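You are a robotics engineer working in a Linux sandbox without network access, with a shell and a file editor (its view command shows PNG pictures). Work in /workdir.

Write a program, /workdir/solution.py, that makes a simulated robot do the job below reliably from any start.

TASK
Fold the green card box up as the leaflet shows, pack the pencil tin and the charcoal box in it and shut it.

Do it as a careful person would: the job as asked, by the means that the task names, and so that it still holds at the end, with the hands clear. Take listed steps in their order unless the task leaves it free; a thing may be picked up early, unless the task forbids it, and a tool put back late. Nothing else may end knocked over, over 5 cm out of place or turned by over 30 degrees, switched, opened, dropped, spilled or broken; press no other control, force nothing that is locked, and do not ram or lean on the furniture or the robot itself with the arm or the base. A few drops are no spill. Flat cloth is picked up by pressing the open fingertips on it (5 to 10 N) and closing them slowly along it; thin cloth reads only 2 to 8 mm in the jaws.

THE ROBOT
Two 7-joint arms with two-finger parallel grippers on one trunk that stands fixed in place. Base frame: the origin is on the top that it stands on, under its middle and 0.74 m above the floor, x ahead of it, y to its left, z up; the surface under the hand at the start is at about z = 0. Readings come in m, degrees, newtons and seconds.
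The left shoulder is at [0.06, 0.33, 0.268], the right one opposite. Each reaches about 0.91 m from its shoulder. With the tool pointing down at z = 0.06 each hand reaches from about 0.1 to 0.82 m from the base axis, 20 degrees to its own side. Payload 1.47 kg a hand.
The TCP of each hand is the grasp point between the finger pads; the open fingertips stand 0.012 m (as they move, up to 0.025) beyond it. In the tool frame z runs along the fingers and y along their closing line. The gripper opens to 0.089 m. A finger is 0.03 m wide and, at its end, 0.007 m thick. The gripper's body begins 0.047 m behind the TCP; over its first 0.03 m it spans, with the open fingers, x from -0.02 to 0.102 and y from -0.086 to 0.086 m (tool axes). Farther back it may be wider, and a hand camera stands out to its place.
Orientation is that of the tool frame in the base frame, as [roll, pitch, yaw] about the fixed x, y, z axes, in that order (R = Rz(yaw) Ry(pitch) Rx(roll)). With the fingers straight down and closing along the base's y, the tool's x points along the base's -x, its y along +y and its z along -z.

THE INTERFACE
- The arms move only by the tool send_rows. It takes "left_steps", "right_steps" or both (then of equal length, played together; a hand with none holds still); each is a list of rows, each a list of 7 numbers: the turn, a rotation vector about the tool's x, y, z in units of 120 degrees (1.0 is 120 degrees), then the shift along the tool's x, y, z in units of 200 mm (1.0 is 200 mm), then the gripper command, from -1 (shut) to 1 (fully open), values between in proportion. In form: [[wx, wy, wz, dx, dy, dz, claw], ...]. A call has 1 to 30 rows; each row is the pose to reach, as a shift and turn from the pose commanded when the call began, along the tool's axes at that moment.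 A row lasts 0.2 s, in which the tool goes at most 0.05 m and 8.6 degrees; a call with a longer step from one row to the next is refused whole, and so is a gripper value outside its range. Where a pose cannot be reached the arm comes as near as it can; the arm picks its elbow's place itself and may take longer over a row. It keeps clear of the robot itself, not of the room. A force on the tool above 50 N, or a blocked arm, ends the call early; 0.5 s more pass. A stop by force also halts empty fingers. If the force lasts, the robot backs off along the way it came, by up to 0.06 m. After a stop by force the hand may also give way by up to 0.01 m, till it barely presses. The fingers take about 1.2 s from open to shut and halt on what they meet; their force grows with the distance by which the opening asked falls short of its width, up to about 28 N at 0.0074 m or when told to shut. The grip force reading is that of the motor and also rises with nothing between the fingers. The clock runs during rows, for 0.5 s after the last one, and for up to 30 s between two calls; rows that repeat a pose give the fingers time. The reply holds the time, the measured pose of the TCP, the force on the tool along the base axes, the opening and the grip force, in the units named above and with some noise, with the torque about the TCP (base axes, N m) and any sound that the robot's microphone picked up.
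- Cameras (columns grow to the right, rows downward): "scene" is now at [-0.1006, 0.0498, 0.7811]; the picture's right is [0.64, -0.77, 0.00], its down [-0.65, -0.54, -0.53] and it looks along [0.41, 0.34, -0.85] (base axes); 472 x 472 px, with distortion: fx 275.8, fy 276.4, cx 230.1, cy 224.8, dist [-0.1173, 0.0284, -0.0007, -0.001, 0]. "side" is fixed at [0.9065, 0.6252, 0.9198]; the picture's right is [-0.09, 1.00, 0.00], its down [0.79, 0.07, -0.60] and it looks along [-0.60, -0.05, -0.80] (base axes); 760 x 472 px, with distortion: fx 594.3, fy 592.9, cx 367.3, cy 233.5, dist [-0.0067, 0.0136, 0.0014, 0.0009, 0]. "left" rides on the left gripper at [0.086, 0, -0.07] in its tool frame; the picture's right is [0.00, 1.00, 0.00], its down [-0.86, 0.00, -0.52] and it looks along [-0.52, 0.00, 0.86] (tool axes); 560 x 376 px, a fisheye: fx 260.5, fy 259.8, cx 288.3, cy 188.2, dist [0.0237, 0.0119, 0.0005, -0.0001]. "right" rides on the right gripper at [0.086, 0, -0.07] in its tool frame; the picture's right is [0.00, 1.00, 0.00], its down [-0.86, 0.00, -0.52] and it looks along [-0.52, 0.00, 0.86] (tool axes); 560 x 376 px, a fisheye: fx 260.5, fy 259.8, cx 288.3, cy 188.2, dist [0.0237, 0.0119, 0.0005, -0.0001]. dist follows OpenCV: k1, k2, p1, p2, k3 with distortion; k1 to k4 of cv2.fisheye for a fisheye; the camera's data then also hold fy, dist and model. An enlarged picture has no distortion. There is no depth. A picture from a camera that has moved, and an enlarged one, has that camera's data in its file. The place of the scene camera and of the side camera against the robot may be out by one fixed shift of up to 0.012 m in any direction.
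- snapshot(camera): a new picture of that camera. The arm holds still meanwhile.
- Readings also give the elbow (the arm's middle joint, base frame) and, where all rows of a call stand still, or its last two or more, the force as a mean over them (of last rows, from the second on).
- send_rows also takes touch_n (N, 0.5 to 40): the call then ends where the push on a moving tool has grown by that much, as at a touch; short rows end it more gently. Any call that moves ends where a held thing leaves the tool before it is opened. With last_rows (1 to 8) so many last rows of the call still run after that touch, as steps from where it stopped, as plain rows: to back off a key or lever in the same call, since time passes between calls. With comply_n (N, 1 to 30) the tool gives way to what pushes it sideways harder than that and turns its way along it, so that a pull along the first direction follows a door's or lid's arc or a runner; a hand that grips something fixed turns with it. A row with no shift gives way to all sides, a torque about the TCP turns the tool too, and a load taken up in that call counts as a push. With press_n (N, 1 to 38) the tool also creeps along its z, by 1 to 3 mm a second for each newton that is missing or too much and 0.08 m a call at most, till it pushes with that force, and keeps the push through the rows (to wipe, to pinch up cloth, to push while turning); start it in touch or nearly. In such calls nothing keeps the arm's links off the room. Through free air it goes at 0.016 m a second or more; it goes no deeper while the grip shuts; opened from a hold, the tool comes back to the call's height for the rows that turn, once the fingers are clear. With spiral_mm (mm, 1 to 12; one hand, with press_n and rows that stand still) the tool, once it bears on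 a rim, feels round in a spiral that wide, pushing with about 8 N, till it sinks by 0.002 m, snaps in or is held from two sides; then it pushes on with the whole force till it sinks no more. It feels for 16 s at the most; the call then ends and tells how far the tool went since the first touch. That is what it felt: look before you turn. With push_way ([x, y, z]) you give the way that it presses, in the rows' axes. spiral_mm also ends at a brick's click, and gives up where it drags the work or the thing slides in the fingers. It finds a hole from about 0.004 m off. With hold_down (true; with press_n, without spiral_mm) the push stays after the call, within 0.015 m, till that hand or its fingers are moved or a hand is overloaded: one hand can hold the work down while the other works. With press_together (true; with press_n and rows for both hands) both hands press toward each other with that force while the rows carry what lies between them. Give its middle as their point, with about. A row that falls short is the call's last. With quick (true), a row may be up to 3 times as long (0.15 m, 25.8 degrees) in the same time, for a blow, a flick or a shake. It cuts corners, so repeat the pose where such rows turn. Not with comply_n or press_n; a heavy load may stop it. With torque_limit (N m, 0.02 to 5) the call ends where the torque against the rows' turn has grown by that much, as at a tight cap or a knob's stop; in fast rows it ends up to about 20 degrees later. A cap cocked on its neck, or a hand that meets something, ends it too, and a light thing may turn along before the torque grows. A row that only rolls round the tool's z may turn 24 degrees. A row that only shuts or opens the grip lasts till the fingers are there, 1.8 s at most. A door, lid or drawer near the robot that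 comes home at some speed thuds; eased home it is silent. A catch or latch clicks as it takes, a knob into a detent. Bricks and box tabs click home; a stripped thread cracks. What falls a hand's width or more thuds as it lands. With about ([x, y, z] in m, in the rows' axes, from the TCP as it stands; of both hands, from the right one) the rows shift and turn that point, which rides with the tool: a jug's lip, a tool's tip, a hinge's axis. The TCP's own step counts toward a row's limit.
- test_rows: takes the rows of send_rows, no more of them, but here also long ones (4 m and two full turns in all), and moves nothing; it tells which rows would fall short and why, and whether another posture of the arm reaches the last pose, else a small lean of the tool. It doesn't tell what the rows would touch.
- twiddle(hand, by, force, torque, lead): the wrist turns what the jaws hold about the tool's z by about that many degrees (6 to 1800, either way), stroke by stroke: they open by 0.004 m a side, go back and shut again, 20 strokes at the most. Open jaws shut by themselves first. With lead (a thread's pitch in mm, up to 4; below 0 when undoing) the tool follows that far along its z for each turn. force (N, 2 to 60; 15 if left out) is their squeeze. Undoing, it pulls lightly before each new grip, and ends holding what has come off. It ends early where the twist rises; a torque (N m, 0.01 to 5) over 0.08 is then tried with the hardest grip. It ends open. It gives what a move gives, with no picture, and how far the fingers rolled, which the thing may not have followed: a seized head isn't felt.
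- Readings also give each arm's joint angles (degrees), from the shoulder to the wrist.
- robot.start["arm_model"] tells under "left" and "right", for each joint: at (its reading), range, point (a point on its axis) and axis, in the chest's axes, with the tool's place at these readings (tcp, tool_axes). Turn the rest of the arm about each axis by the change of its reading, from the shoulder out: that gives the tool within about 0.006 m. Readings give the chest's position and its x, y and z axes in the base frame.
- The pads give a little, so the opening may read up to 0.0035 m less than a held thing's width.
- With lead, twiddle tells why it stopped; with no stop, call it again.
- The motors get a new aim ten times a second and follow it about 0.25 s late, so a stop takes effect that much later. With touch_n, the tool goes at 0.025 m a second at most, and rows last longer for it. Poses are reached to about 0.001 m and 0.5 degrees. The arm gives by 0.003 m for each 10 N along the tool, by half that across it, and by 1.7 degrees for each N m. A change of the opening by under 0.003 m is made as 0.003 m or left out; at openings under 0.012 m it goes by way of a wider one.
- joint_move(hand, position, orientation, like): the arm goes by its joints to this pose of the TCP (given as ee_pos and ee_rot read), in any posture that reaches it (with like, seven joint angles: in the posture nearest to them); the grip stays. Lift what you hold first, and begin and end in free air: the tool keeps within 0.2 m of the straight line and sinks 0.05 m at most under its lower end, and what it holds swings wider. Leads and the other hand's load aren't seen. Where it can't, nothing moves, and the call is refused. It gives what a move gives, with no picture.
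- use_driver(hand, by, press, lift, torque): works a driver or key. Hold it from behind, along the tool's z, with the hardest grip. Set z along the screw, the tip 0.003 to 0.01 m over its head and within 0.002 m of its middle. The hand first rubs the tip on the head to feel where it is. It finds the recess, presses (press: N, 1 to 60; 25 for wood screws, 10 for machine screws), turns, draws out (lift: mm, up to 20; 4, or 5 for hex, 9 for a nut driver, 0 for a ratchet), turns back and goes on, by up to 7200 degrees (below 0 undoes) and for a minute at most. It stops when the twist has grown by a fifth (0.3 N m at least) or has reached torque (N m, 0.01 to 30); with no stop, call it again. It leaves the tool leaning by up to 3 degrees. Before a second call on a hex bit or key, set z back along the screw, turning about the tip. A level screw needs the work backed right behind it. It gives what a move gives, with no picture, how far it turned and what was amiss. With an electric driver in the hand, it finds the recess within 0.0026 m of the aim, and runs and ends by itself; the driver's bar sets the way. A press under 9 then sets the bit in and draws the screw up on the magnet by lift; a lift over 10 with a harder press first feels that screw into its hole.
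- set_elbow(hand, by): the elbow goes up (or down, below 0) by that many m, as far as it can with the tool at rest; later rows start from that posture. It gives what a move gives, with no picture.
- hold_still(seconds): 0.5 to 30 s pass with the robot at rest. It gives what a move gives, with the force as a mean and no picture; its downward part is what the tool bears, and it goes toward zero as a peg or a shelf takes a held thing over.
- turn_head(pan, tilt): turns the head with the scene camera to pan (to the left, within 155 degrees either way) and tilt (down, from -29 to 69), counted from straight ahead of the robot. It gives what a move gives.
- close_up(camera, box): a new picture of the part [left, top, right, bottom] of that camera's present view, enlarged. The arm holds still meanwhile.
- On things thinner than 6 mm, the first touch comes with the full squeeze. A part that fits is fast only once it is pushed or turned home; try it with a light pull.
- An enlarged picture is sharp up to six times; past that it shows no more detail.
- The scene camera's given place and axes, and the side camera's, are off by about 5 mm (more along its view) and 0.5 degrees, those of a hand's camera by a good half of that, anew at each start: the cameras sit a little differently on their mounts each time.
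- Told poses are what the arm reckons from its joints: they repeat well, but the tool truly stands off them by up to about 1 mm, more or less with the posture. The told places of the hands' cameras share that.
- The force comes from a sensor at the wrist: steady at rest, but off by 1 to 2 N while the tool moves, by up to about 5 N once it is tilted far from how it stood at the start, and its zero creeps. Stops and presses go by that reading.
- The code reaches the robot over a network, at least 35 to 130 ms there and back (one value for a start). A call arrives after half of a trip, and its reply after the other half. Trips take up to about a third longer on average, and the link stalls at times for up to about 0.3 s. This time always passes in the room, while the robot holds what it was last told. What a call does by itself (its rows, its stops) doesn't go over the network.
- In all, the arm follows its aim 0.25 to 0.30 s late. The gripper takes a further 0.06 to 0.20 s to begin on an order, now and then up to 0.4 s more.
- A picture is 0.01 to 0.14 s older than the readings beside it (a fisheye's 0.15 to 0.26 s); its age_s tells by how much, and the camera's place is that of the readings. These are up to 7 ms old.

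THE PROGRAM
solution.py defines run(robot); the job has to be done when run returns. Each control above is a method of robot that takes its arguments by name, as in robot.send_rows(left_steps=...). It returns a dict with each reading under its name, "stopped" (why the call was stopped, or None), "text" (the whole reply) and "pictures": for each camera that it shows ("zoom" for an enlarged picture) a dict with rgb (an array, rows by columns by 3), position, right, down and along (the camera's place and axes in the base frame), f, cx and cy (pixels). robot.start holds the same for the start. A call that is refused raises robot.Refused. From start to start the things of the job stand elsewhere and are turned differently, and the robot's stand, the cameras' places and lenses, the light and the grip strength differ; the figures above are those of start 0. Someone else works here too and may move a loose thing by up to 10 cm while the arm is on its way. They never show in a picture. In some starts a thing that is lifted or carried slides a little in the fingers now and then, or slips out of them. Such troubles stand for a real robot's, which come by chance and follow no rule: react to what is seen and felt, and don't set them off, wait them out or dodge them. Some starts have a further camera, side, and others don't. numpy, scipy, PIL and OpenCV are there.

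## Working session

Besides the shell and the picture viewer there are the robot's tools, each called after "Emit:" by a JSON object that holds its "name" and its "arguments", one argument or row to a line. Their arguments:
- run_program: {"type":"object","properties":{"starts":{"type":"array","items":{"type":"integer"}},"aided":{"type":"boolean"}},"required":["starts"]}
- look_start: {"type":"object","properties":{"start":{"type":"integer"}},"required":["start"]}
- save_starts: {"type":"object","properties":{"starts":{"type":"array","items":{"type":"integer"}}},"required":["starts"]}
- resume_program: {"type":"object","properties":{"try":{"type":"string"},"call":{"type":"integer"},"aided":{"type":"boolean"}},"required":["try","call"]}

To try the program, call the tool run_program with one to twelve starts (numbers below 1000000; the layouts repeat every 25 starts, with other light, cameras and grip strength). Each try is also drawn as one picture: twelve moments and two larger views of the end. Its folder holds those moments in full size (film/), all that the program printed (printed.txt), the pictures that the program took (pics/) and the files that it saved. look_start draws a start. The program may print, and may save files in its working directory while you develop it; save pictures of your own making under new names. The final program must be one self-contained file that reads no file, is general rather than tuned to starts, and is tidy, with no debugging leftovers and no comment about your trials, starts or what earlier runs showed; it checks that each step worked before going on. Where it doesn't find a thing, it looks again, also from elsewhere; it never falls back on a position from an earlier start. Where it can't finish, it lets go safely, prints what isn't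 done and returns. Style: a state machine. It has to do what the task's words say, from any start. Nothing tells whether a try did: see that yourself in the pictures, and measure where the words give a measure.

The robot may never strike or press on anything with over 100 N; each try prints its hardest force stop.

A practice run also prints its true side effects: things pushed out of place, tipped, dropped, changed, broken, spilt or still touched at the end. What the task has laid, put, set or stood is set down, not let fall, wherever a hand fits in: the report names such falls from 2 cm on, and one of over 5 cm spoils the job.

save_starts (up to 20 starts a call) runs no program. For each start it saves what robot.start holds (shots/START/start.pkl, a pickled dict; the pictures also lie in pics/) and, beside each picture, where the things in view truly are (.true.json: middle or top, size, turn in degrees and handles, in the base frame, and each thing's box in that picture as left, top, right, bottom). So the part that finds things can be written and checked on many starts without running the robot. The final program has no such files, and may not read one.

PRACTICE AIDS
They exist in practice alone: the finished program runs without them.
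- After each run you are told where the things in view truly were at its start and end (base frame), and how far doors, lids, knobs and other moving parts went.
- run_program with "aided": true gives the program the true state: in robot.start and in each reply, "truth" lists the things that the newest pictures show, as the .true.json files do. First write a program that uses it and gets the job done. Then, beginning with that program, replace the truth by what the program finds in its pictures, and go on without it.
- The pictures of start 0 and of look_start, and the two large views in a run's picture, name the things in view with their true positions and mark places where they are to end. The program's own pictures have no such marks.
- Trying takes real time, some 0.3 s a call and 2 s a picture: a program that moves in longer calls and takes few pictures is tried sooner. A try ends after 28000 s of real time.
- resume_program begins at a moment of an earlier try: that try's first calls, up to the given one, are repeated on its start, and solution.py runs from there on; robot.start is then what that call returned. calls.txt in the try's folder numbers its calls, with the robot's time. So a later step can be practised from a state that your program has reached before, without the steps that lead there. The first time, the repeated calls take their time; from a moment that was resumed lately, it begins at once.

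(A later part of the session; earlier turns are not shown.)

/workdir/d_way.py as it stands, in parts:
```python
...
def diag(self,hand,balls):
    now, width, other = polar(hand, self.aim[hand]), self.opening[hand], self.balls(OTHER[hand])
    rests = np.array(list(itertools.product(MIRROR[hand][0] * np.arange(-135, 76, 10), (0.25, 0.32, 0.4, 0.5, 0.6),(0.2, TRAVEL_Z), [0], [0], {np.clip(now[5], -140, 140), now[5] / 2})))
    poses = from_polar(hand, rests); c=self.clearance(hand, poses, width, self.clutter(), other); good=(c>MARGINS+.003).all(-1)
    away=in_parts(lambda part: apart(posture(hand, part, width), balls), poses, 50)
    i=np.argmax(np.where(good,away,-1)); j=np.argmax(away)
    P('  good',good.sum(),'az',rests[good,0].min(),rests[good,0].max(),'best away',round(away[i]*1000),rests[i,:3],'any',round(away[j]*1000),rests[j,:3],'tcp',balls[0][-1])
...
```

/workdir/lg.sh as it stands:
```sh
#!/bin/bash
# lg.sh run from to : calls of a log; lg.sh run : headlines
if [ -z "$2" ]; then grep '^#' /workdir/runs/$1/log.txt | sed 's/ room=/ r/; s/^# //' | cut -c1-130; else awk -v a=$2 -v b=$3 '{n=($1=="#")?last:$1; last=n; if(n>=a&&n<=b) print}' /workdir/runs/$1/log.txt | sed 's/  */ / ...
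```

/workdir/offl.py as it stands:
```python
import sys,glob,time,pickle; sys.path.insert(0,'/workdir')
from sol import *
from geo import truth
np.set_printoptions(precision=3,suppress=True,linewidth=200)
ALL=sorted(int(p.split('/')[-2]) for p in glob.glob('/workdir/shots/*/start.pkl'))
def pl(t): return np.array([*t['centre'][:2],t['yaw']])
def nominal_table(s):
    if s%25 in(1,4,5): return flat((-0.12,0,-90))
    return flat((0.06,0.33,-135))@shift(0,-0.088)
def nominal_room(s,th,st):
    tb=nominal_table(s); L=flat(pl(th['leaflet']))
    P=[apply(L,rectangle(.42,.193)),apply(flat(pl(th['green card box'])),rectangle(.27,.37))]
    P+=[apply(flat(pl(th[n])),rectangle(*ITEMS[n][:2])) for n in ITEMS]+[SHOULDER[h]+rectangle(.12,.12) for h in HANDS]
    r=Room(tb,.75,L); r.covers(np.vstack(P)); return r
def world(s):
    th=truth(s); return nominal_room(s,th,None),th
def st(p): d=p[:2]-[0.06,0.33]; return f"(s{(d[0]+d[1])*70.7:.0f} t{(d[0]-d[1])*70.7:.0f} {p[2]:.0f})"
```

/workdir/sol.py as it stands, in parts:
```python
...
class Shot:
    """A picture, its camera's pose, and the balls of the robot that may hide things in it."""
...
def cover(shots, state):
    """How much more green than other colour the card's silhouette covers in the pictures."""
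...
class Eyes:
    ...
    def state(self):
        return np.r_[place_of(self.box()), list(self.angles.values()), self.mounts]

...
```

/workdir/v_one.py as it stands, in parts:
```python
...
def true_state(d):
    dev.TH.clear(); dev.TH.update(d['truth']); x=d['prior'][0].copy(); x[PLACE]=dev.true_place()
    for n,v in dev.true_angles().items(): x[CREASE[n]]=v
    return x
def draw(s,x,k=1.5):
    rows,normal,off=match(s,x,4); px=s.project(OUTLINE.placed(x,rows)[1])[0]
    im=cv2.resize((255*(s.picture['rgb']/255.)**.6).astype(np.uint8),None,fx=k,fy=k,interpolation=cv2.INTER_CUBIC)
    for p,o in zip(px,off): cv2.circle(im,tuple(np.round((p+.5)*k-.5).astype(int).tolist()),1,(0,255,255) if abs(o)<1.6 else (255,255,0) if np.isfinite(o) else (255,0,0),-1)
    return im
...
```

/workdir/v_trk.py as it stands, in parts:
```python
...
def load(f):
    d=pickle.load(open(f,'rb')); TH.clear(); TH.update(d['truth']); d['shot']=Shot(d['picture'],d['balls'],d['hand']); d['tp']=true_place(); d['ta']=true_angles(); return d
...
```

Emit:
{"name": "run_program", "arguments": {
  "starts": [1,13,8,10,5,4],
  "aided": true
}}

```text
start 1: the program ran to its end; ended at 2088 s after 996 calls; force stops 0; side effects: none; picture: runs/072_start1/film.png
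truly, at the start (base frame, m): green card box middle [0.122, -0.154, 0.002], turned -173.0 degrees; pencil tin middle [0.03, 0.145, 0.009], turned -52.0 degrees; green card box inside top [0.122, -0.156, 0.003], turned -173.0 degrees; charcoal box middle [0.04, -0.566, 0.009], turned 146.0 degrees; green card box leaflet middle [0.414, -0.231, 0.133], turned -85.0 degrees; green card box left front ear middle [0.22, -0.035, 0.002], turned to -0.0 degrees (shut 90.0, open 0.0); green card box left side middle [0.232, -0.141, 0.002], turned to 0.0 degrees (shut 90.0, open 0.0); green card box left back ear middle [0.245, -0.246, 0.002], turned to 0.0 degrees (shut 90.0, open 0.0); green card box front wall middle [0.109, -0.049, 0.002], turned to -0.0 degrees (shut 90.0, open 0.0); green card box wall top middle [0.106, -0.021, 0.002], turned to -0.0 degrees (shut 90.0, open 0.0); green card box lid flap middle [0.158, -0.456, 0.002], turned to 0.0 degrees (shut 90.0, open 0.0); green card box inner wall middle [0.103, 0.006, 0.002], turned to 0.0 degrees (shut 90.0, open 0.0); green card box back wall middle [0.134, -0.26, 0.002], turned to -0.0 degrees (shut 90.0, open 0.0); green card box left lid wing middle [0.247, -0.351, 0.002], turned to 0.0 degrees (shut 90.0, open 0.0)
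truly, at the end (base frame, m): green card box middle [0.295, 0.132, 0.002], turned 86.0 degrees; pencil tin middle [0.319, 0.128, 0.012], turned -95.0 degrees; green card box inside top [0.294, 0.132, 0.003], turned 86.0 degrees; charcoal box middle [0.255, 0.134, 0.012], turned 85.0 degrees; green card box wall top middle [0.374, 0.126, 0.051], turned to 85.7 degrees (shut 90.0, open 0.0); green card box lid middle [0.289, 0.132, 0.047], turned to 94.0 degrees (shut 90.0, open 0.0); green card box front wall middle [0.377, 0.125, 0.026], turned to 89.4 degrees (shut 90.0, open 0.0); green card box inner wall middle [0.37, 0.126, 0.027], turned to 93.5 degrees (shut 90.0, open 0.0); green card box lid flap middle [0.366, 0.126, 0.024], turned to 85.9 degrees (shut 90.0, open 0.0); green card box right front ear middle [0.378, 0.183, 0.026], turned to 89.6 degrees (shut 90.0, open 0.0); green card box left front ear middle [0.369, 0.069, 0.026], turned to 89.6 degrees (shut 90.0, open 0.0); green card box back wall middle [0.213, 0.138, 0.026], turned to 88.4 degrees (shut 90.0, open 0.0); green card box left back ear middle [0.214, 0.078, 0.026], turned to 92.7 degrees (shut 90.0, open 0.0); green card box right back ear middle [0.222, 0.196, 0.026], turned to 89.5 degrees (shut 90.0, open 0.0); green card box left lid wing middle [0.285, 0.051, 0.028], turned to 92.5 degrees (shut 90.0, open 0.0); green card box right lid wing middle [0.298, 0.213, 0.028], turned to 90.5 degrees (shut 90.0, open 0.0)
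truly, parts that move: green card box left front ear turns from 90 (shut) to 0 (open) degrees: -0 at the start, -48.7 to 157.5 on the way, 89.6 at the end; green card box left side turns from 90 (shut) to 0 (open) degrees: 0 at the start, 0 to 152.1 on the way, 89.8 at the end; green card box left back ear turns from 90 (shut) to 0 (open) degrees: 0 at the start, -48.7 to 159.8 on the way, 92.7 at the end; green card box front wall turns from 90 (shut) to 0 (open) degrees: -0 at the start, -0.1 to 90.8 on the way, 89.4 at the end; green card box wall top turns from 90 (shut) to 0 (open) degrees: -0 at the start, -0 to 98 on the way, 85.7 at the end; green card box lid flap turns from 90 (shut) to 0 (open) degrees: 0 at the start, 0 to 109.8 on the way, 85.9 at the end; green card box inner wall turns from 90 (shut) to 0 (open) degrees: 0 at the start, 0 to 108.9 on the way, 93.5 at the end; green card box back wall turns from 90 (shut) to 0 (open) degrees: -0 at the start, -1.8 to 90.7 on the way, 88.4 at the end
# TROUBLE at 445 in crease: the right arm finds no clear way
# TROUBLE at 611 in crease: the left arm finds no clear way
# TROUBLE at 637 in crease: the left arm finds no clear way
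# TROUBLE at 740 in crease: the right arm finds no clear way
# END missing [] t=2088 calls=996 wall=2841 cpu=608

start 13: the program ran to its end; ended at 1566 s after 785 calls; force stops 0; side effects: none; picture: runs/072_start13/film.png
truly, at the start (base frame, m): green card box middle [0.289, 0.44, 0.002], turned 147.0 degrees; pencil tin middle [0.483, 0.658, 0.009], turned -178.0 degrees; green card box inside top [0.288, 0.439, 0.003], turned 147.0 degrees; charcoal box middle [0.049, 0.122, 0.009], turned -61.0 degrees; green card box leaflet middle [0.382, 0.127, 0.133], turned -140.0 degrees; green card box left lid wing middle [0.261, 0.209, 0.002], turned to 0.0 degrees (shut 90.0, open 0.0); green card box right front ear middle [0.254, 0.591, 0.002], turned to -0.0 degrees (shut 90.0, open 0.0); green card box left back ear middle [0.326, 0.292, 0.002], turned to 0.0 degrees (shut 90.0, open 0.0); green card box right side middle [0.196, 0.5, 0.002], turned to 0.0 degrees (shut 90.0, open 0.0)
truly, at the end (base frame, m): green card box middle [0.362, 0.475, 0.002], turned 147.0 degrees; pencil tin middle [0.379, 0.493, 0.012], turned -34.0 degrees; green card box inside top [0.361, 0.474, 0.003], turned 147.0 degrees; charcoal box middle [0.153, -0.095, 0.009], turned -88.0 degrees; green card box leaflet middle [0.388, 0.132, 0.133], turned -140.0 degrees; green card box lid flap middle [0.251, 0.304, 0.175], turned to 58.5 degrees (shut 90.0, open 0.0); green card box left lid wing middle [0.348, 0.304, 0.11], turned to 92.2 degrees (shut 90.0, open 0.0); green card box lid middle [0.273, 0.338, 0.096], turned to 8.7 degrees (shut 90.0, open 0.0)
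truly, parts that move: green card box left lid wing turns from 90 (shut) to 0 (open) degrees: 0 at the start, 0 to 155.4 on the way, 92.2 at the end; green card box right front ear turns from 90 (shut) to 0 (open) degrees: -0 at the start, -65.3 to 157.8 on the way, 89.6 at the end; green card box left back ear turns from 90 (shut) to 0 (open) degrees: 0 at the start, -19.9 to 158.8 on the way, 92 at the end; green card box right side turns from 90 (shut) to 0 (open) degrees: 0 at the start, 0 to 156.7 on the way, 89.9 at the end; green card box front wall turns from 90 (shut) to 0 (open) degrees: -0 at the start, -0 to 90.6 on the way, 89.5 at the end; green card box wall top turns from 90 (shut) to 0 (open) degrees: -0 at the start, -0 to 97.6 on the way, 81.2 at the end; green card box inner wall turns from 90 (shut) to 0 (open) degrees: 0 at the start, 0 to 109.4 on the way, 97.9 at the end; green card box left front ear turns from 90 (shut) to 0 (open) degrees: -0 at the start, -19.9 to 157.6 on the way, 89.6 at the end
# TROUBLE at 658 in pack: the right arm finds no clear way
# TROUBLE at 700 in pack: the fingers came down on the charcoal box
# TROUBLE at 727 in pack: the charcoal box has been moved
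# TROUBLE at 780 in pack: the left arm was stopped: stopped in row 15 (left hand): the held thing left the tool; the commanded pose is now the measured one
# END missing ['charcoal box', 'lid'] t=1566 calls=785 wall=1894 cpu=276

start 8: the program ran to its end; ended at 364 s after 172 calls; force stops 0; side effects: none; picture: runs/072_start8/film.png
truly, at the start (base frame, m): green card box middle [0.249, 0.457, 0.002], turned 113.0 degrees; pencil tin middle [0.496, 0.642, 0.009], turned 113.0 degrees; green card box inside top [0.248, 0.456, 0.003], turned 113.0 degrees; charcoal box middle [0.016, 0.183, 0.009], turned -19.0 degrees; green card box leaflet middle [0.467, 0.089, 0.133], turned -123.0 degrees; green card box right back ear middle [0.109, 0.517, 0.002], turned to 0.0 degrees (shut 90.0, open 0.0); green card box right side middle [0.206, 0.559, 0.002], turned to -0.0 degrees (shut 90.0, open 0.0); green card box right lid wing middle [0.016, 0.467, 0.002], turned to 0.0 degrees (shut 90.0, open 0.0); green card box right front ear middle [0.305, 0.601, 0.002], turned to -0.0 degrees (shut 90.0, open 0.0)
truly, at the end (base frame, m): green card box middle [0.403, 0.49, 0.002], turned 135.0 degrees; pencil tin middle [0.369, 0.688, 0.009], turned 53.0 degrees; green card box inside top [0.401, 0.488, 0.003], turned 135.0 degrees; charcoal box middle [0.016, 0.183, 0.009], turned -19.0 degrees; green card box left side middle [0.464, 0.428, 0.026], turned to 88.4 degrees (shut 90.0, open 0.0); green card box left front ear middle [0.546, 0.496, 0.026], turned to -18.1 degrees (shut 90.0, open 0.0); green card box back wall middle [0.327, 0.415, 0.002], turned to 0.0 degrees (shut 90.0, open 0.0); green card box right side middle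 [0.341, 0.552, 0.026], turned to 88.2 degrees (shut 90.0, open 0.0); green card box left back ear middle [0.396, 0.348, 0.026], turned to -18.1 degrees (shut 90.0, open 0.0); green card box right back ear middle [0.261, 0.484, 0.026], turned to -17.4 degrees (shut 90.0, open 0.0); green card box front wall middle [0.478, 0.564, 0.002], turned to 0.3 degrees (shut 90.0, open 0.0); green card box wall top middle [0.498, 0.584, 0.002], turned to -0.0 degrees (shut 90.0, open 0.0); green card box inner wall middle [0.517, 0.603, 0.002], turned to -0.0 degrees (shut 90.0, open 0.0); green card box lid middle [0.255, 0.344, 0.002], turned to -0.0 degrees (shut 90.0, open 0.0); green card box right front ear middle [0.41, 0.633, 0.026], turned to -17.4 degrees (shut 90.0, open 0.0); green card box left lid wing middle [0.324, 0.27, 0.002], turned to 0.1 degrees (shut 90.0, open 0.0)
truly, parts that move: green card box right back ear turns from 90 (shut) to 0 (open) degrees: 0 at the start, -35.3 to 0.1 on the way, -17.4 at the end; green card box right side turns from 90 (shut) to 0 (open) degrees: -0 at the start, -0 to 148.5 on the way, 88.2 at the end; green card box right lid wing turns from 90 (shut) to 0 (open) degrees: 0 at the start, 0 to 0 on the way, 0 at the end; green card box right front ear turns from 90 (shut) to 0 (open) degrees: -0 at the start, -35.3 to -0 on the way, -17.4 at the end; green card box front wall turns from 90 (shut) to 0 (open) degrees: -0 at the start, -0 to 0.6 on the way, 0.3 at the end; green card box wall top turns from 90 (shut) to 0 (open) degrees: -0 at the start, -0 to -0 on the way, -0 at the end; green card box back wall turns from 90 (shut) to 0 (open) degrees: -0 at the start, -0 to 0.4 on the way, 0 at the end; green card box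 inner wall turns from 90 (shut) to 0 (open) degrees: -0 at the start, -0 to -0 on the way, -0 at the end
# TROUBLE at 156 in check: the left side stands at -9 degrees
# TROUBLE at 162 in crease: the right arm finds no clear way
# TROUBLE at 166 in crease: the right arm finds no clear way
# TROUBLE at 170 in crease: the right arm finds no clear way
# END missing ['left side', 'right back ear', 'left back ear', 'right front ear', 'left front ear', 'front wall', 'right wing', 'left wing', 'flap', 'back wall', 'pencil tin', 'charcoal box', 'lid'] t=364 calls=172 wall=548 cpu=109

start 10: the program ran to its end; ended at 247 s after 140 calls; force stops 0; side effects: none; picture: runs/072_start10/film.png
truly, at the start (base frame, m): green card box middle [0.368, 0.472, 0.002], turned 168.0 degrees; pencil tin middle [0.614, 0.692, 0.009], turned -17.0 degrees; green card box inside top [0.368, 0.47, 0.003], turned 168.0 degrees; charcoal box middle [0.121, 0.204, 0.009], turned -1.0 degrees; green card box lid flap middle [0.303, 0.175, 0.002], turned to 0.0 degrees (shut 90.0, open 0.0); green card box left lid wing middle [0.422, 0.244, 0.002], turned to 0.0 degrees (shut 90.0, open 0.0); green card box front wall middle [0.391, 0.575, 0.002], turned to -0.0 degrees (shut 90.0, open 0.0); green card box wall top middle [0.397, 0.603, 0.002], turned to -0.0 degrees (shut 90.0, open 0.0); green card box right front ear middle [0.282, 0.6, 0.002], turned to -0.0 degrees (shut 90.0, open 0.0); green card box right side middle [0.259, 0.495, 0.002], turned to 0.0 degrees (shut 90.0, open 0.0); green card box inner wall middle [0.402, 0.629, 0.002], turned to 0.0 degrees (shut 90.0, open 0.0); green card box left front ear middle [0.499, 0.553, 0.002], turned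 to -0.0 degrees (shut 90.0, open 0.0); green card box left side middle [0.477, 0.448, 0.002], turned to 0.0 degrees (shut 90.0, open 0.0); green card box lid middle [0.324, 0.269, 0.002], turned to 0.0 degrees (shut 90.0, open 0.0); green card box back wall middle [0.345, 0.368, 0.002], turned to -0.0 degrees (shut 90.0, open 0.0); green card box leaflet middle [0.694, 0.276, 0.133], turned -121.0 degrees
truly, at the end (base frame, m): green card box middle [0.368, 0.465, 0.002], turned 169.0 degrees; pencil tin middle [0.614, 0.692, 0.009], turned -17.0 degrees; green card box inside top [0.368, 0.464, 0.003], turned 169.0 degrees; charcoal box middle [0.121, 0.204, 0.009], turned -1.0 degrees; green card box left side middle [0.452, 0.449, 0.026], turned to 92.5 degrees (shut 90.0, open 0.0); green card box left front ear middle [0.488, 0.546, 0.027], turned to -32.2 degrees (shut 90.0, open 0.0); green card box back wall middle [0.347, 0.361, 0.002], turned to -0.0 degrees (shut 90.0, open 0.0); green card box right side middle [0.283, 0.482, 0.026], turned to 89.3 degrees (shut 90.0, open 0.0); green card box left back ear middle [0.446, 0.346, 0.027], turned to -32.2 degrees (shut 90.0, open 0.0); green card box right back ear middle [0.252, 0.383, 0.026], turned to -23.0 degrees (shut 90.0, open 0.0); green card box front wall middle [0.389, 0.57, 0.002], turned to 0.1 degrees (shut 90.0, open 0.0); green card box wall top middle [0.395, 0.597, 0.002], turned to -0.0 degrees (shut 90.0, open 0.0); green card box inner wall middle [0.4, 0.624, 0.002], turned to -0.0 degrees (shut 90.0, open 0.0); green card box lid middle [0.327, 0.262, 0.002], turned to 0.0 degrees (shut 90.0, open 0.0); green card box right front ear middle [0.293, 0.588, 0.026], turned to -23.0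 degrees (shut 90.0, open 0.0); green card box left lid wing middle [0.426, 0.239, 0.002], turned to 0.0 degrees (shut 90.0, open 0.0)
truly, parts that move: green card box lid flap turns from 90 (shut) to 0 (open) degrees: 0 at the start, 0 to 0 on the way, 0 at the end; green card box left lid wing turns from 90 (shut) to 0 (open) degrees: 0 at the start, 0 to 0 on the way, 0 at the end; green card box front wall turns from 90 (shut) to 0 (open) degrees: -0 at the start, -0 to 0.7 on the way, 0.1 at the end; green card box wall top turns from 90 (shut) to 0 (open) degrees: -0 at the start, -0 to -0 on the way, -0 at the end; green card box right front ear turns from 90 (shut) to 0 (open) degrees: -0 at the start, -47.3 to 0.2 on the way, -23 at the end; green card box right side turns from 90 (shut) to 0 (open) degrees: 0 at the start, 0 to 151.4 on the way, 89.3 at the end; green card box inner wall turns from 90 (shut) to 0 (open) degrees: 0 at the start, 0 to 0 on the way, -0 at the end; green card box left front ear turns from 90 (shut) to 0 (open) degrees: -0 at the start, -63.3 to 0.3 on the way, -32.2 at the end
# TROUBLE at 54 in check: the left side stands at -4 degrees
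# TROUBLE at 83 in check: the left side stands at -13 degrees
# TROUBLE at 109 in check: the left side stands at -14 degrees
# TROUBLE at 136 in check: the left side stands at -13 degrees
# END missing ['left side', 'right back ear', 'left back ear', 'right front ear', 'left front ear', 'front wall', 'right wing', 'left wing', 'flap', 'back wall', 'pencil tin', 'charcoal box', 'lid'] t=247 calls=140 wall=327 cpu=33

start 5: the program ran to its end; ended at 642 s after 210 calls; force stops 0; side effects: none; picture: runs/072_start5/film.png
truly, at the start (base frame, m): green card box middle [0.016, 0.558, 0.002], turned -177.0 degrees; pencil tin middle [0.021, 0.814, 0.009], turned 29.0 degrees; green card box inside top [0.016, 0.556, 0.003], turned -177.0 degrees; charcoal box middle [0.08, 0.156, 0.009], turned -84.0 degrees; green card box inner wall middle [0.007, 0.719, 0.002], turned to 0.0 degrees (shut 90.0, open 0.0); green card box wall top middle [0.009, 0.691, 0.002], turned to -0.0 degrees (shut 90.0, open 0.0); green card box left front ear middle [0.121, 0.671, 0.002], turned to -0.0 degrees (shut 90.0, open 0.0); green card box front wall middle [0.01, 0.664, 0.002], turned to -0.0 degrees (shut 90.0, open 0.0); green card box left side middle [0.127, 0.564, 0.002], turned to 0.0 degrees (shut 90.0, open 0.0); green card box right front ear middle [-0.101, 0.659, 0.002], turned to -0.0 degrees (shut 90.0, open 0.0); green card box right side middle [-0.095, 0.551, 0.002], turned to 0.0 degrees (shut 90.0, open 0.0); green card box left back ear middle [0.133, 0.458, 0.002], turned to 0.0 degrees (shut 90.0, open 0.0); green card box back wall middle [0.022, 0.451, 0.002], turned to -0.0 degrees (shut 90.0, open 0.0); green card box leaflet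 middle [0.363, 0.364, 0.133], turned -80.0 degrees; green card box right back ear middle [-0.089, 0.446, 0.002], turned to 0.0 degrees (shut 90.0, open 0.0)
truly, at the end (base frame, m): green card box middle [0.025, -0.043, 0.002], turned -165.0 degrees; pencil tin middle [0.021, 0.814, 0.009], turned 29.0 degrees; green card box inside top [0.026, -0.045, 0.003], turned -165.0 degrees; charcoal box middle [0.158, 0.151, 0.009], turned -23.0 degrees; green card box left lid wing middle [0.177, -0.221, 0.002], turned to 0.5 degrees (shut 90.0, open 0.0); green card box lid middle [0.078, -0.244, 0.002], turned to 0.1 degrees (shut 90.0, open 0.0); green card box left back ear middle [0.16, -0.117, 0.002], turned to 0.3 degrees (shut 90.0, open 0.0); green card box back wall middle [0.053, -0.146, 0.002], turned to -0.1 degrees (shut 90.0, open 0.0); green card box lid flap middle [0.103, -0.337, 0.002], turned to 0.1 degrees (shut 90.0, open 0.0); green card box right lid wing middle [-0.018, -0.273, 0.002], turned to 0.3 degrees (shut 90.0, open 0.0); green card box right back ear middle [-0.055, -0.174, 0.002], turned to 0.2 degrees (shut 90.0, open 0.0); green card box left side middle [0.133, -0.015, 0.002], turned to 0.3 degrees (shut 90.0, open 0.0); green card box right side middle [-0.082, -0.072, 0.002], turned to 0.1 degrees (shut 90.0, open 0.0); green card box left front ear middle [0.105, 0.089, 0.002], turned to 0.1 degrees (shut 90.0, open 0.0); green card box front wall middle [-0.002, 0.059, 0.002], turned to -0.0 degrees (shut 90.0, open 0.0); folded teal t-shirt middle [0.016, -0.87, 0.052], turned -90.0 degrees
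truly, parts that move: green card box inner wall turns from 90 (shut) to 0 (open) degrees: 0 at the start, -0.2 to 0.4 on the way, 0.1 at the end; green card box wall top turns from 90 (shut) to 0 (open) degrees: -0 at the start, -0.2 to 0.2 on the way, 0.2 at the end; green card box left front ear turns from 90 (shut) to 0 (open) degrees: -0 at the start, -0 to 0.2 on the way, 0.1 at the end; green card box front wall turns from 90 (shut) to 0 (open) degrees: -0 at the start, -0 to 0.1 on the way, -0 at the end; green card box left side turns from 90 (shut) to 0 (open) degrees: 0 at the start, 0 to 0.4 on the way, 0.3 at the end; green card box right front ear turns from 90 (shut) to 0 (open) degrees: -0 at the start, -0 to 0.1 on the way, 0.1 at the end; green card box right side turns from 90 (shut) to 0 (open) degrees: 0 at the start, 0 to 0.4 on the way, 0.1 at the end; green card box left back ear turns from 90 (shut) to 0 (open) degrees: 0 at the start, 0 to 0.3 on the way, 0.3 at the end
# TROUBLE at 207 in recover: the left arm falls short
# TROUBLE at 208 in recover: the left arm falls short
# TROUBLE at 209 in recover: the left arm falls short
# TROUBLE at 210 in finish: the left arm falls short
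# END missing ['right side', 'left side', 'right back ear', 'left back ear', 'right front ear', 'left front ear', 'front wall', 'right wing', 'left wing', 'flap', 'back wall', 'pencil tin', 'charcoal box', 'lid'] t=642 calls=210 wall=1536 cpu=614

start 4: the program ran to its end; ended at 1402 s after 444 calls; force stops 0; side effects: none; picture: runs/072_start4/film.png
truly, at the start (base frame, m): green card box middle [0.012, -0.157, 0.002], turned -167.0 degrees; pencil tin middle [0.162, 0.143, 0.009], turned 80.0 degrees; green card box inside top [0.013, -0.159, 0.003], turned -167.0 degrees; charcoal box middle [0.026, -0.557, 0.009], turned 13.0 degrees; green card box leaflet middle [0.395, -0.135, 0.133], turned -83.0 degrees; green card box left lid wing middle [0.157, -0.34, 0.002], turned to 0.0 degrees (shut 90.0, open 0.0); green card box left side middle [0.121, -0.133, 0.002], turned to 0.0 degrees (shut 90.0, open 0.0)
truly, at the end (base frame, m): green card box middle [0.07, 0.119, 0.002], turned 107.0 degrees; pencil tin middle [0.4, -0.479, 0.009], turned -60.0 degrees; green card box inside top [0.068, 0.118, 0.003], turned 107.0 degrees; charcoal box middle [0.026, -0.557, 0.009], turned 13.0 degrees; green card box left lid wing middle [-0.102, -0.039, 0.002], turned to 0.0 degrees (shut 90.0, open 0.0); green card box left back ear middle [0.001, -0.018, 0.002], turned to 0.2 degrees (shut 90.0, open 0.0); green card box lid middle [-0.128, 0.059, 0.002], turned to -0.0 degrees (shut 90.0, open 0.0); green card box lid flap middle [-0.221, 0.031, 0.002], turned to 0.0 degrees (shut 90.0, open 0.0); green card box back wall middle [-0.032, 0.088, 0.002], turned to 0.0 degrees (shut 90.0, open 0.0); green card box right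 lid wing middle [-0.161, 0.154, 0.002], turned to 0.0 degrees (shut 90.0, open 0.0); green card box left side middle [0.102, 0.012, 0.002], turned to -0.0 degrees (shut 90.0, open 0.0); green card box inner wall middle [0.225, 0.166, 0.002], turned to 0.0 degrees (shut 90.0, open 0.0); green card box wall top middle [0.199, 0.158, 0.002], turned to 0.1 degrees (shut 90.0, open 0.0); green card box right back ear middle [-0.063, 0.194, 0.002], turned to 0.2 degrees (shut 90.0, open 0.0); green card box left front ear middle [0.205, 0.044, 0.002], turned to 0.0 degrees (shut 90.0, open 0.0); green card box front wall middle [0.172, 0.15, 0.002], turned to 0.1 degrees (shut 90.0, open 0.0)
truly, parts that move: green card box left lid wing turns from 90 (shut) to 0 (open) degrees: 0 at the start, -0.2 to 0.1 on the way, 0 at the end; green card box left side turns from 90 (shut) to 0 (open) degrees: 0 at the start, 0 to 0.2 on the way, -0 at the end; green card box left back ear turns from 90 (shut) to 0 (open) degrees: 0 at the start, 0 to 0.2 on the way, 0.2 at the end; green card box left front ear turns from 90 (shut) to 0 (open) degrees: -0 at the start, -0 to 0.2 on the way, 0 at the end; green card box back wall turns from 90 (shut) to 0 (open) degrees: -0 at the start, -0 to 0.1 on the way, 0 at the end; green card box lid turns from 90 (shut) to 0 (open) degrees: 0 at the start, 0 to 0 on the way, -0 at the end; green card box front wall turns from 90 (shut) to 0 (open) degrees: -0 at the start, -0 to 0.1 on the way, 0.1 at the end; green card box wall top turns from 90 (shut) to 0 (open) degrees: -0 at the start, -0.1 to 0.1 on the way, 0.1 at the end
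/workdir/dev.py:54: RuntimeWarning: Mean of empty slice.
  print(f"  {N[0]} trk {''.join((s.hand or 's')[0] for s in shots)} {st(fit.state)} n={fit.found.sum()} f={fit.found.mean():.2f} sd={fit.spreads[:2].max()*1000:.1f},{fit.spreads[2]:.2f}",*[f"{ab(w)}={fit.state[CREASE[w]]:.0f}~{fit.spreads[CREASE[w]]:.1f}{tuple(map(int,fit.count(w)))}" for w in (sol.sets_of(worked)[0][:2] if worked else [])],f"{time.process_time()-t:.0f}s")
  ret = ret.dtype.type(ret / rcount)
# TROUBLE at 36 in clear: the right arm was stopped: stopped in row 1 (right hand): the held thing left the tool; the commanded pose is now the measured one
# TROUBLE at 92 in shift_box: the right arm finds no clear way
# TROUBLE at 439 in shift_box: the right arm finds no clear way
# TROUBLE at 442 in shift_box: the right arm finds no clear way
# END missing ['right side', 'left side', 'right back ear', 'left back ear', 'right front ear', 'left front ear', 'front wall', 'right wing', 'left wing', 'flap', 'back wall', 'pencil tin', 'charcoal box', 'lid'] t=1402 calls=444 wall=2167 cpu=763
```

```bash
cd /workdir; export OMP_NUM_THREADS=1 OPENBLAS_NUM_THREADS=1; cat /tmp/fakes.txt; ./lg.sh 072_start10 50 58; cat v_one.py; ls runs/072_start10/trk* | head -20 | xargs -n1 basename | tr '\n' ' '
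```

```text
== 1 31 states
# END missing [] t=955 calls=667 wall=236 cpu=221
== 4 17 states
# TROUBLE at 302 in choose: found no place with room for the right front ear
# TROUBLE at 309 in choose: found no place with room for the right front ear
# TROUBLE at 313 in choose: found no place with room for the right front ear
# TROUBLE at 317 in choose: found no place with room for the right front ear
# END missing ['right front ear', 'left front ear', 'front wall', 'right wing', 'left wing', 'flap', 'back wal
== 5 19 states
# TROUBLE at 207 in crease: the left arm finds no clear way
# TROUBLE at 211 in crease: the left arm finds no clear way
# TROUBLE at 215 in shift_box: the left arm finds no clear way
# TROUBLE at 219 in shift_box: the left arm finds no clear way
# END missing ['right side', 'right back ear', 'left back ear', 'right front ear', 'left front ear', 'front wa
== 8 21 states
# END missing [] t=641 calls=449 wall=104 cpu=99
== 13 22 states
# END missing [] t=701 calls=479 wall=123 cpu=119
== 14 25 states
# END missing [] t=794 calls=551 wall=208 cpu=164
== 15 20 states
# END missing [] t=669 calls=461 wall=217 cpu=84
== 16 19 states
# END missing [] t=609 calls=422 wall=149 cpu=43
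== 17 23 states
# END missing [] t=734 calls=515 wall=256 cpu=81
== 18 20 states
# END missing [] t=634 calls=449 wall=111 cpu=48
== 19 22 states
# END missing [] t=717 calls=481 wall=219 cpu=66
== 20 19 states
# END missing [] t=579 calls=403 wall=234 cpu=80
== 21 19 states
# END missing [] t=635 calls=440 wall=166 cpu=67
== 22 18 states
# END missing [] t=570 calls=395 wall=62 cpu=28
== 24 20 states
# END missing [] t=673 calls=461 wall=157 cpu=75
== 28 22 states
# END missing [] t=718 calls=500 wall=169 cpu=85
 50 t=96 fold:1613 l tip=[-31.1 -34.8 19.4] F=[-6.8 5.2 13.5] w=62.3 O=[1 -2 26] LBE=-22 LFE=-22 LS=144
 51 t=104 hold fold:1614 l tip=[-30.3 -35. 18.6] F=[-6.1 4.6 12.8] w=62.3 O=[1 -2 25] LBE=-28 LFE=-28 LS=147
 52 t=106 fold:1615 l tip=[-81.7 -34.7 87.5] F=[0.2 -0.3 0.4] w=60.0 O=[1 -2 26] LBE=-13 LFE=-13 LS=87
 53 t=106 snap look_at_box<check:1421 
 54 t=106 snap look_at_box<check:1421 
 54 trk lr (371,472,168.2) n=169 f=0.60 sd=0.7,0.09 LS=86~0.4(42, 1) 1s
 54 trk r (371,472,168.3) n=89 f=0.67 sd=1.2,0.14 LS=-4~0.6(23, 0) 1s
 54 ERR (-1,-1,0.1) RFE+23 LFE+13 LS-91 RBE+23 LBE+13 c(7,6,-0.7)
# TROUBLE at 54 in check: the left side stands at -4 degrees
 55 t=110 let_go<recover:2101 l tip=[-85.5 -31.1 98.9] F=[-0. 0.2 0.5] w=60.0 O=[1 -2 26] 
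 56 t=111 release<let_go:1552 r tip=[1.6 48. 78.9] F=[0.2 0.5 -0.1] w=0.0 
 57 t=112 hold release<let_go:1553 r tip=[1.8 47.6 79.2] F=[-0. 0.6 -0.5] w=0.0 
 58 t=114 release<let_go:1553 r tip=[-1.5 42.1 111.1] F=[0. 0.3 -0.8] w=0.0 
"""fit at the true state: v_one.py run:n_k ... -> /tmp/a.png"""
from offl import *
import dev
def true_state(d):
    dev.TH.clear(); dev.TH.update(d['truth']); x=d['prior'][0].copy(); x[PLACE]=dev.true_place()
    for n,v in dev.true_angles().items(): x[CREASE[n]]=v
    return x
def draw(s,x,k=1.5):
    rows,normal,off=match(s,x,4); px=s.project(OUTLINE.placed(x,rows)[1])[0]
    im=cv2.resize((255*(s.picture['rgb']/255.)**.6).astype(np.uint8),None,fx=k,fy=k,interpolation=cv2.INTER_CUBIC)
    for p,o in zip(px,off): cv2.circle(im,tuple(np.round((p+.5)*k-.5).astype(int).tolist()),1,(0,255,255) if abs(o)<1.6 else (255,255,0) if np.isfinite(o) else (255,0,0),-1)
    return im
if __name__=='__main__':
    out=[]
    for a in sys.argv[1:]:
        r,n=a.split(':'); d=pickle.load(open(f'runs/{r}/trk_{n}.pkl','rb')); S=[Shot(*s[1:]) for s in d['shots']]
        x=true_state(d); C=d['prior'][1].copy(); C[:ANGLES.stop]=0; C[:,:ANGLES.stop]=0; C+=np.diag(np.r_[SPREADS[:3],[.5]*len(PANELS),[0]*12]**2)
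        f=Fit(S,x,C); print(a,f.found.sum(),round(f.found.mean(),2),(f.state-x)[:3]*[1000,1000,1],f.state[ANGLES.stop:]*([1,1,1,1000,1000,1000]*2))
        out+=[draw(s,f.state) for s in S]
    out+=[0*out[0]]*(len(out)%2)
    cv2.imwrite('/tmp/a.png',np.vstack([np.hstack(out[i:i+2]) for i in range(0,len(out),2)])[...,::-1])
trk_005_2.pkl trk_008_3.pkl trk_010_4.pkl trk_013_2.pkl trk_021_2.pkl trk_035_2.pkl trk_039_2.pkl trk_054_1.pkl trk_054_2.pkl trk_060_2.pkl trk_063_2.pkl trk_070_2.pkl trk_083_1.pkl trk_083_2.pkl trk_089_2.pkl trk_092_2.pkl trk_099_2.pkl trk_109_1.pkl trk_109_2.pkl trk_115_2.pkl 
```

```bash
cd /workdir; export OMP_NUM_THREADS=1 OPENBLAS_NUM_THREADS=1; cat > v_cmp.py <<'E'
"""true state (top) against the logged fit (bottom): v_cmp.py run:n_k"""
from v_one import *
r,n=sys.argv[1].split(':'); d=pickle.load(open(f'runs/{r}/trk_{n}.pkl','rb')); S=[Shot(*s[1:]) for s in d['shots']][-2:]
x=true_state(d); C=d['prior'][1].copy(); C[:ANGLES.stop]=0; C[:,:ANGLES.stop]=0; C+=np.diag(np.r_[SPREADS[:3],[.5]*len(PANELS),[0]*12]**2)
f=Fit(S,x,C); g=Fit(S,d['fit'],C,reaches=(3,))
for q in (f,g): print(q.found.sum(),round(q.found.mean(),2),round(q.score),round(cover(S,q.state)),np.round(q.state[ANGLES]))
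ims=[[draw(s,q.state,1.2) for s in S] for q in (f,g)]
cv2.imwrite('/tmp/a.png',(np.vstack([np.hstack(r) for r in ims]) if len(S)>1 else np.hstack([ims[0][0],ims[1][0]]))[...,::-1])
E
python v_cmp.py 072_start10:054_1
```

```text
141 0.92 711 580 [  0.   0.   0.   0.   0.  -0.   0.  90. -23. -23.   0.  87. -13. -13.   0.]
89 0.67 623 564 [-0.  0.  0.  0.  0.  0.  0. 91. -0. -0.  0. -4. -0.  0.  0.]
```

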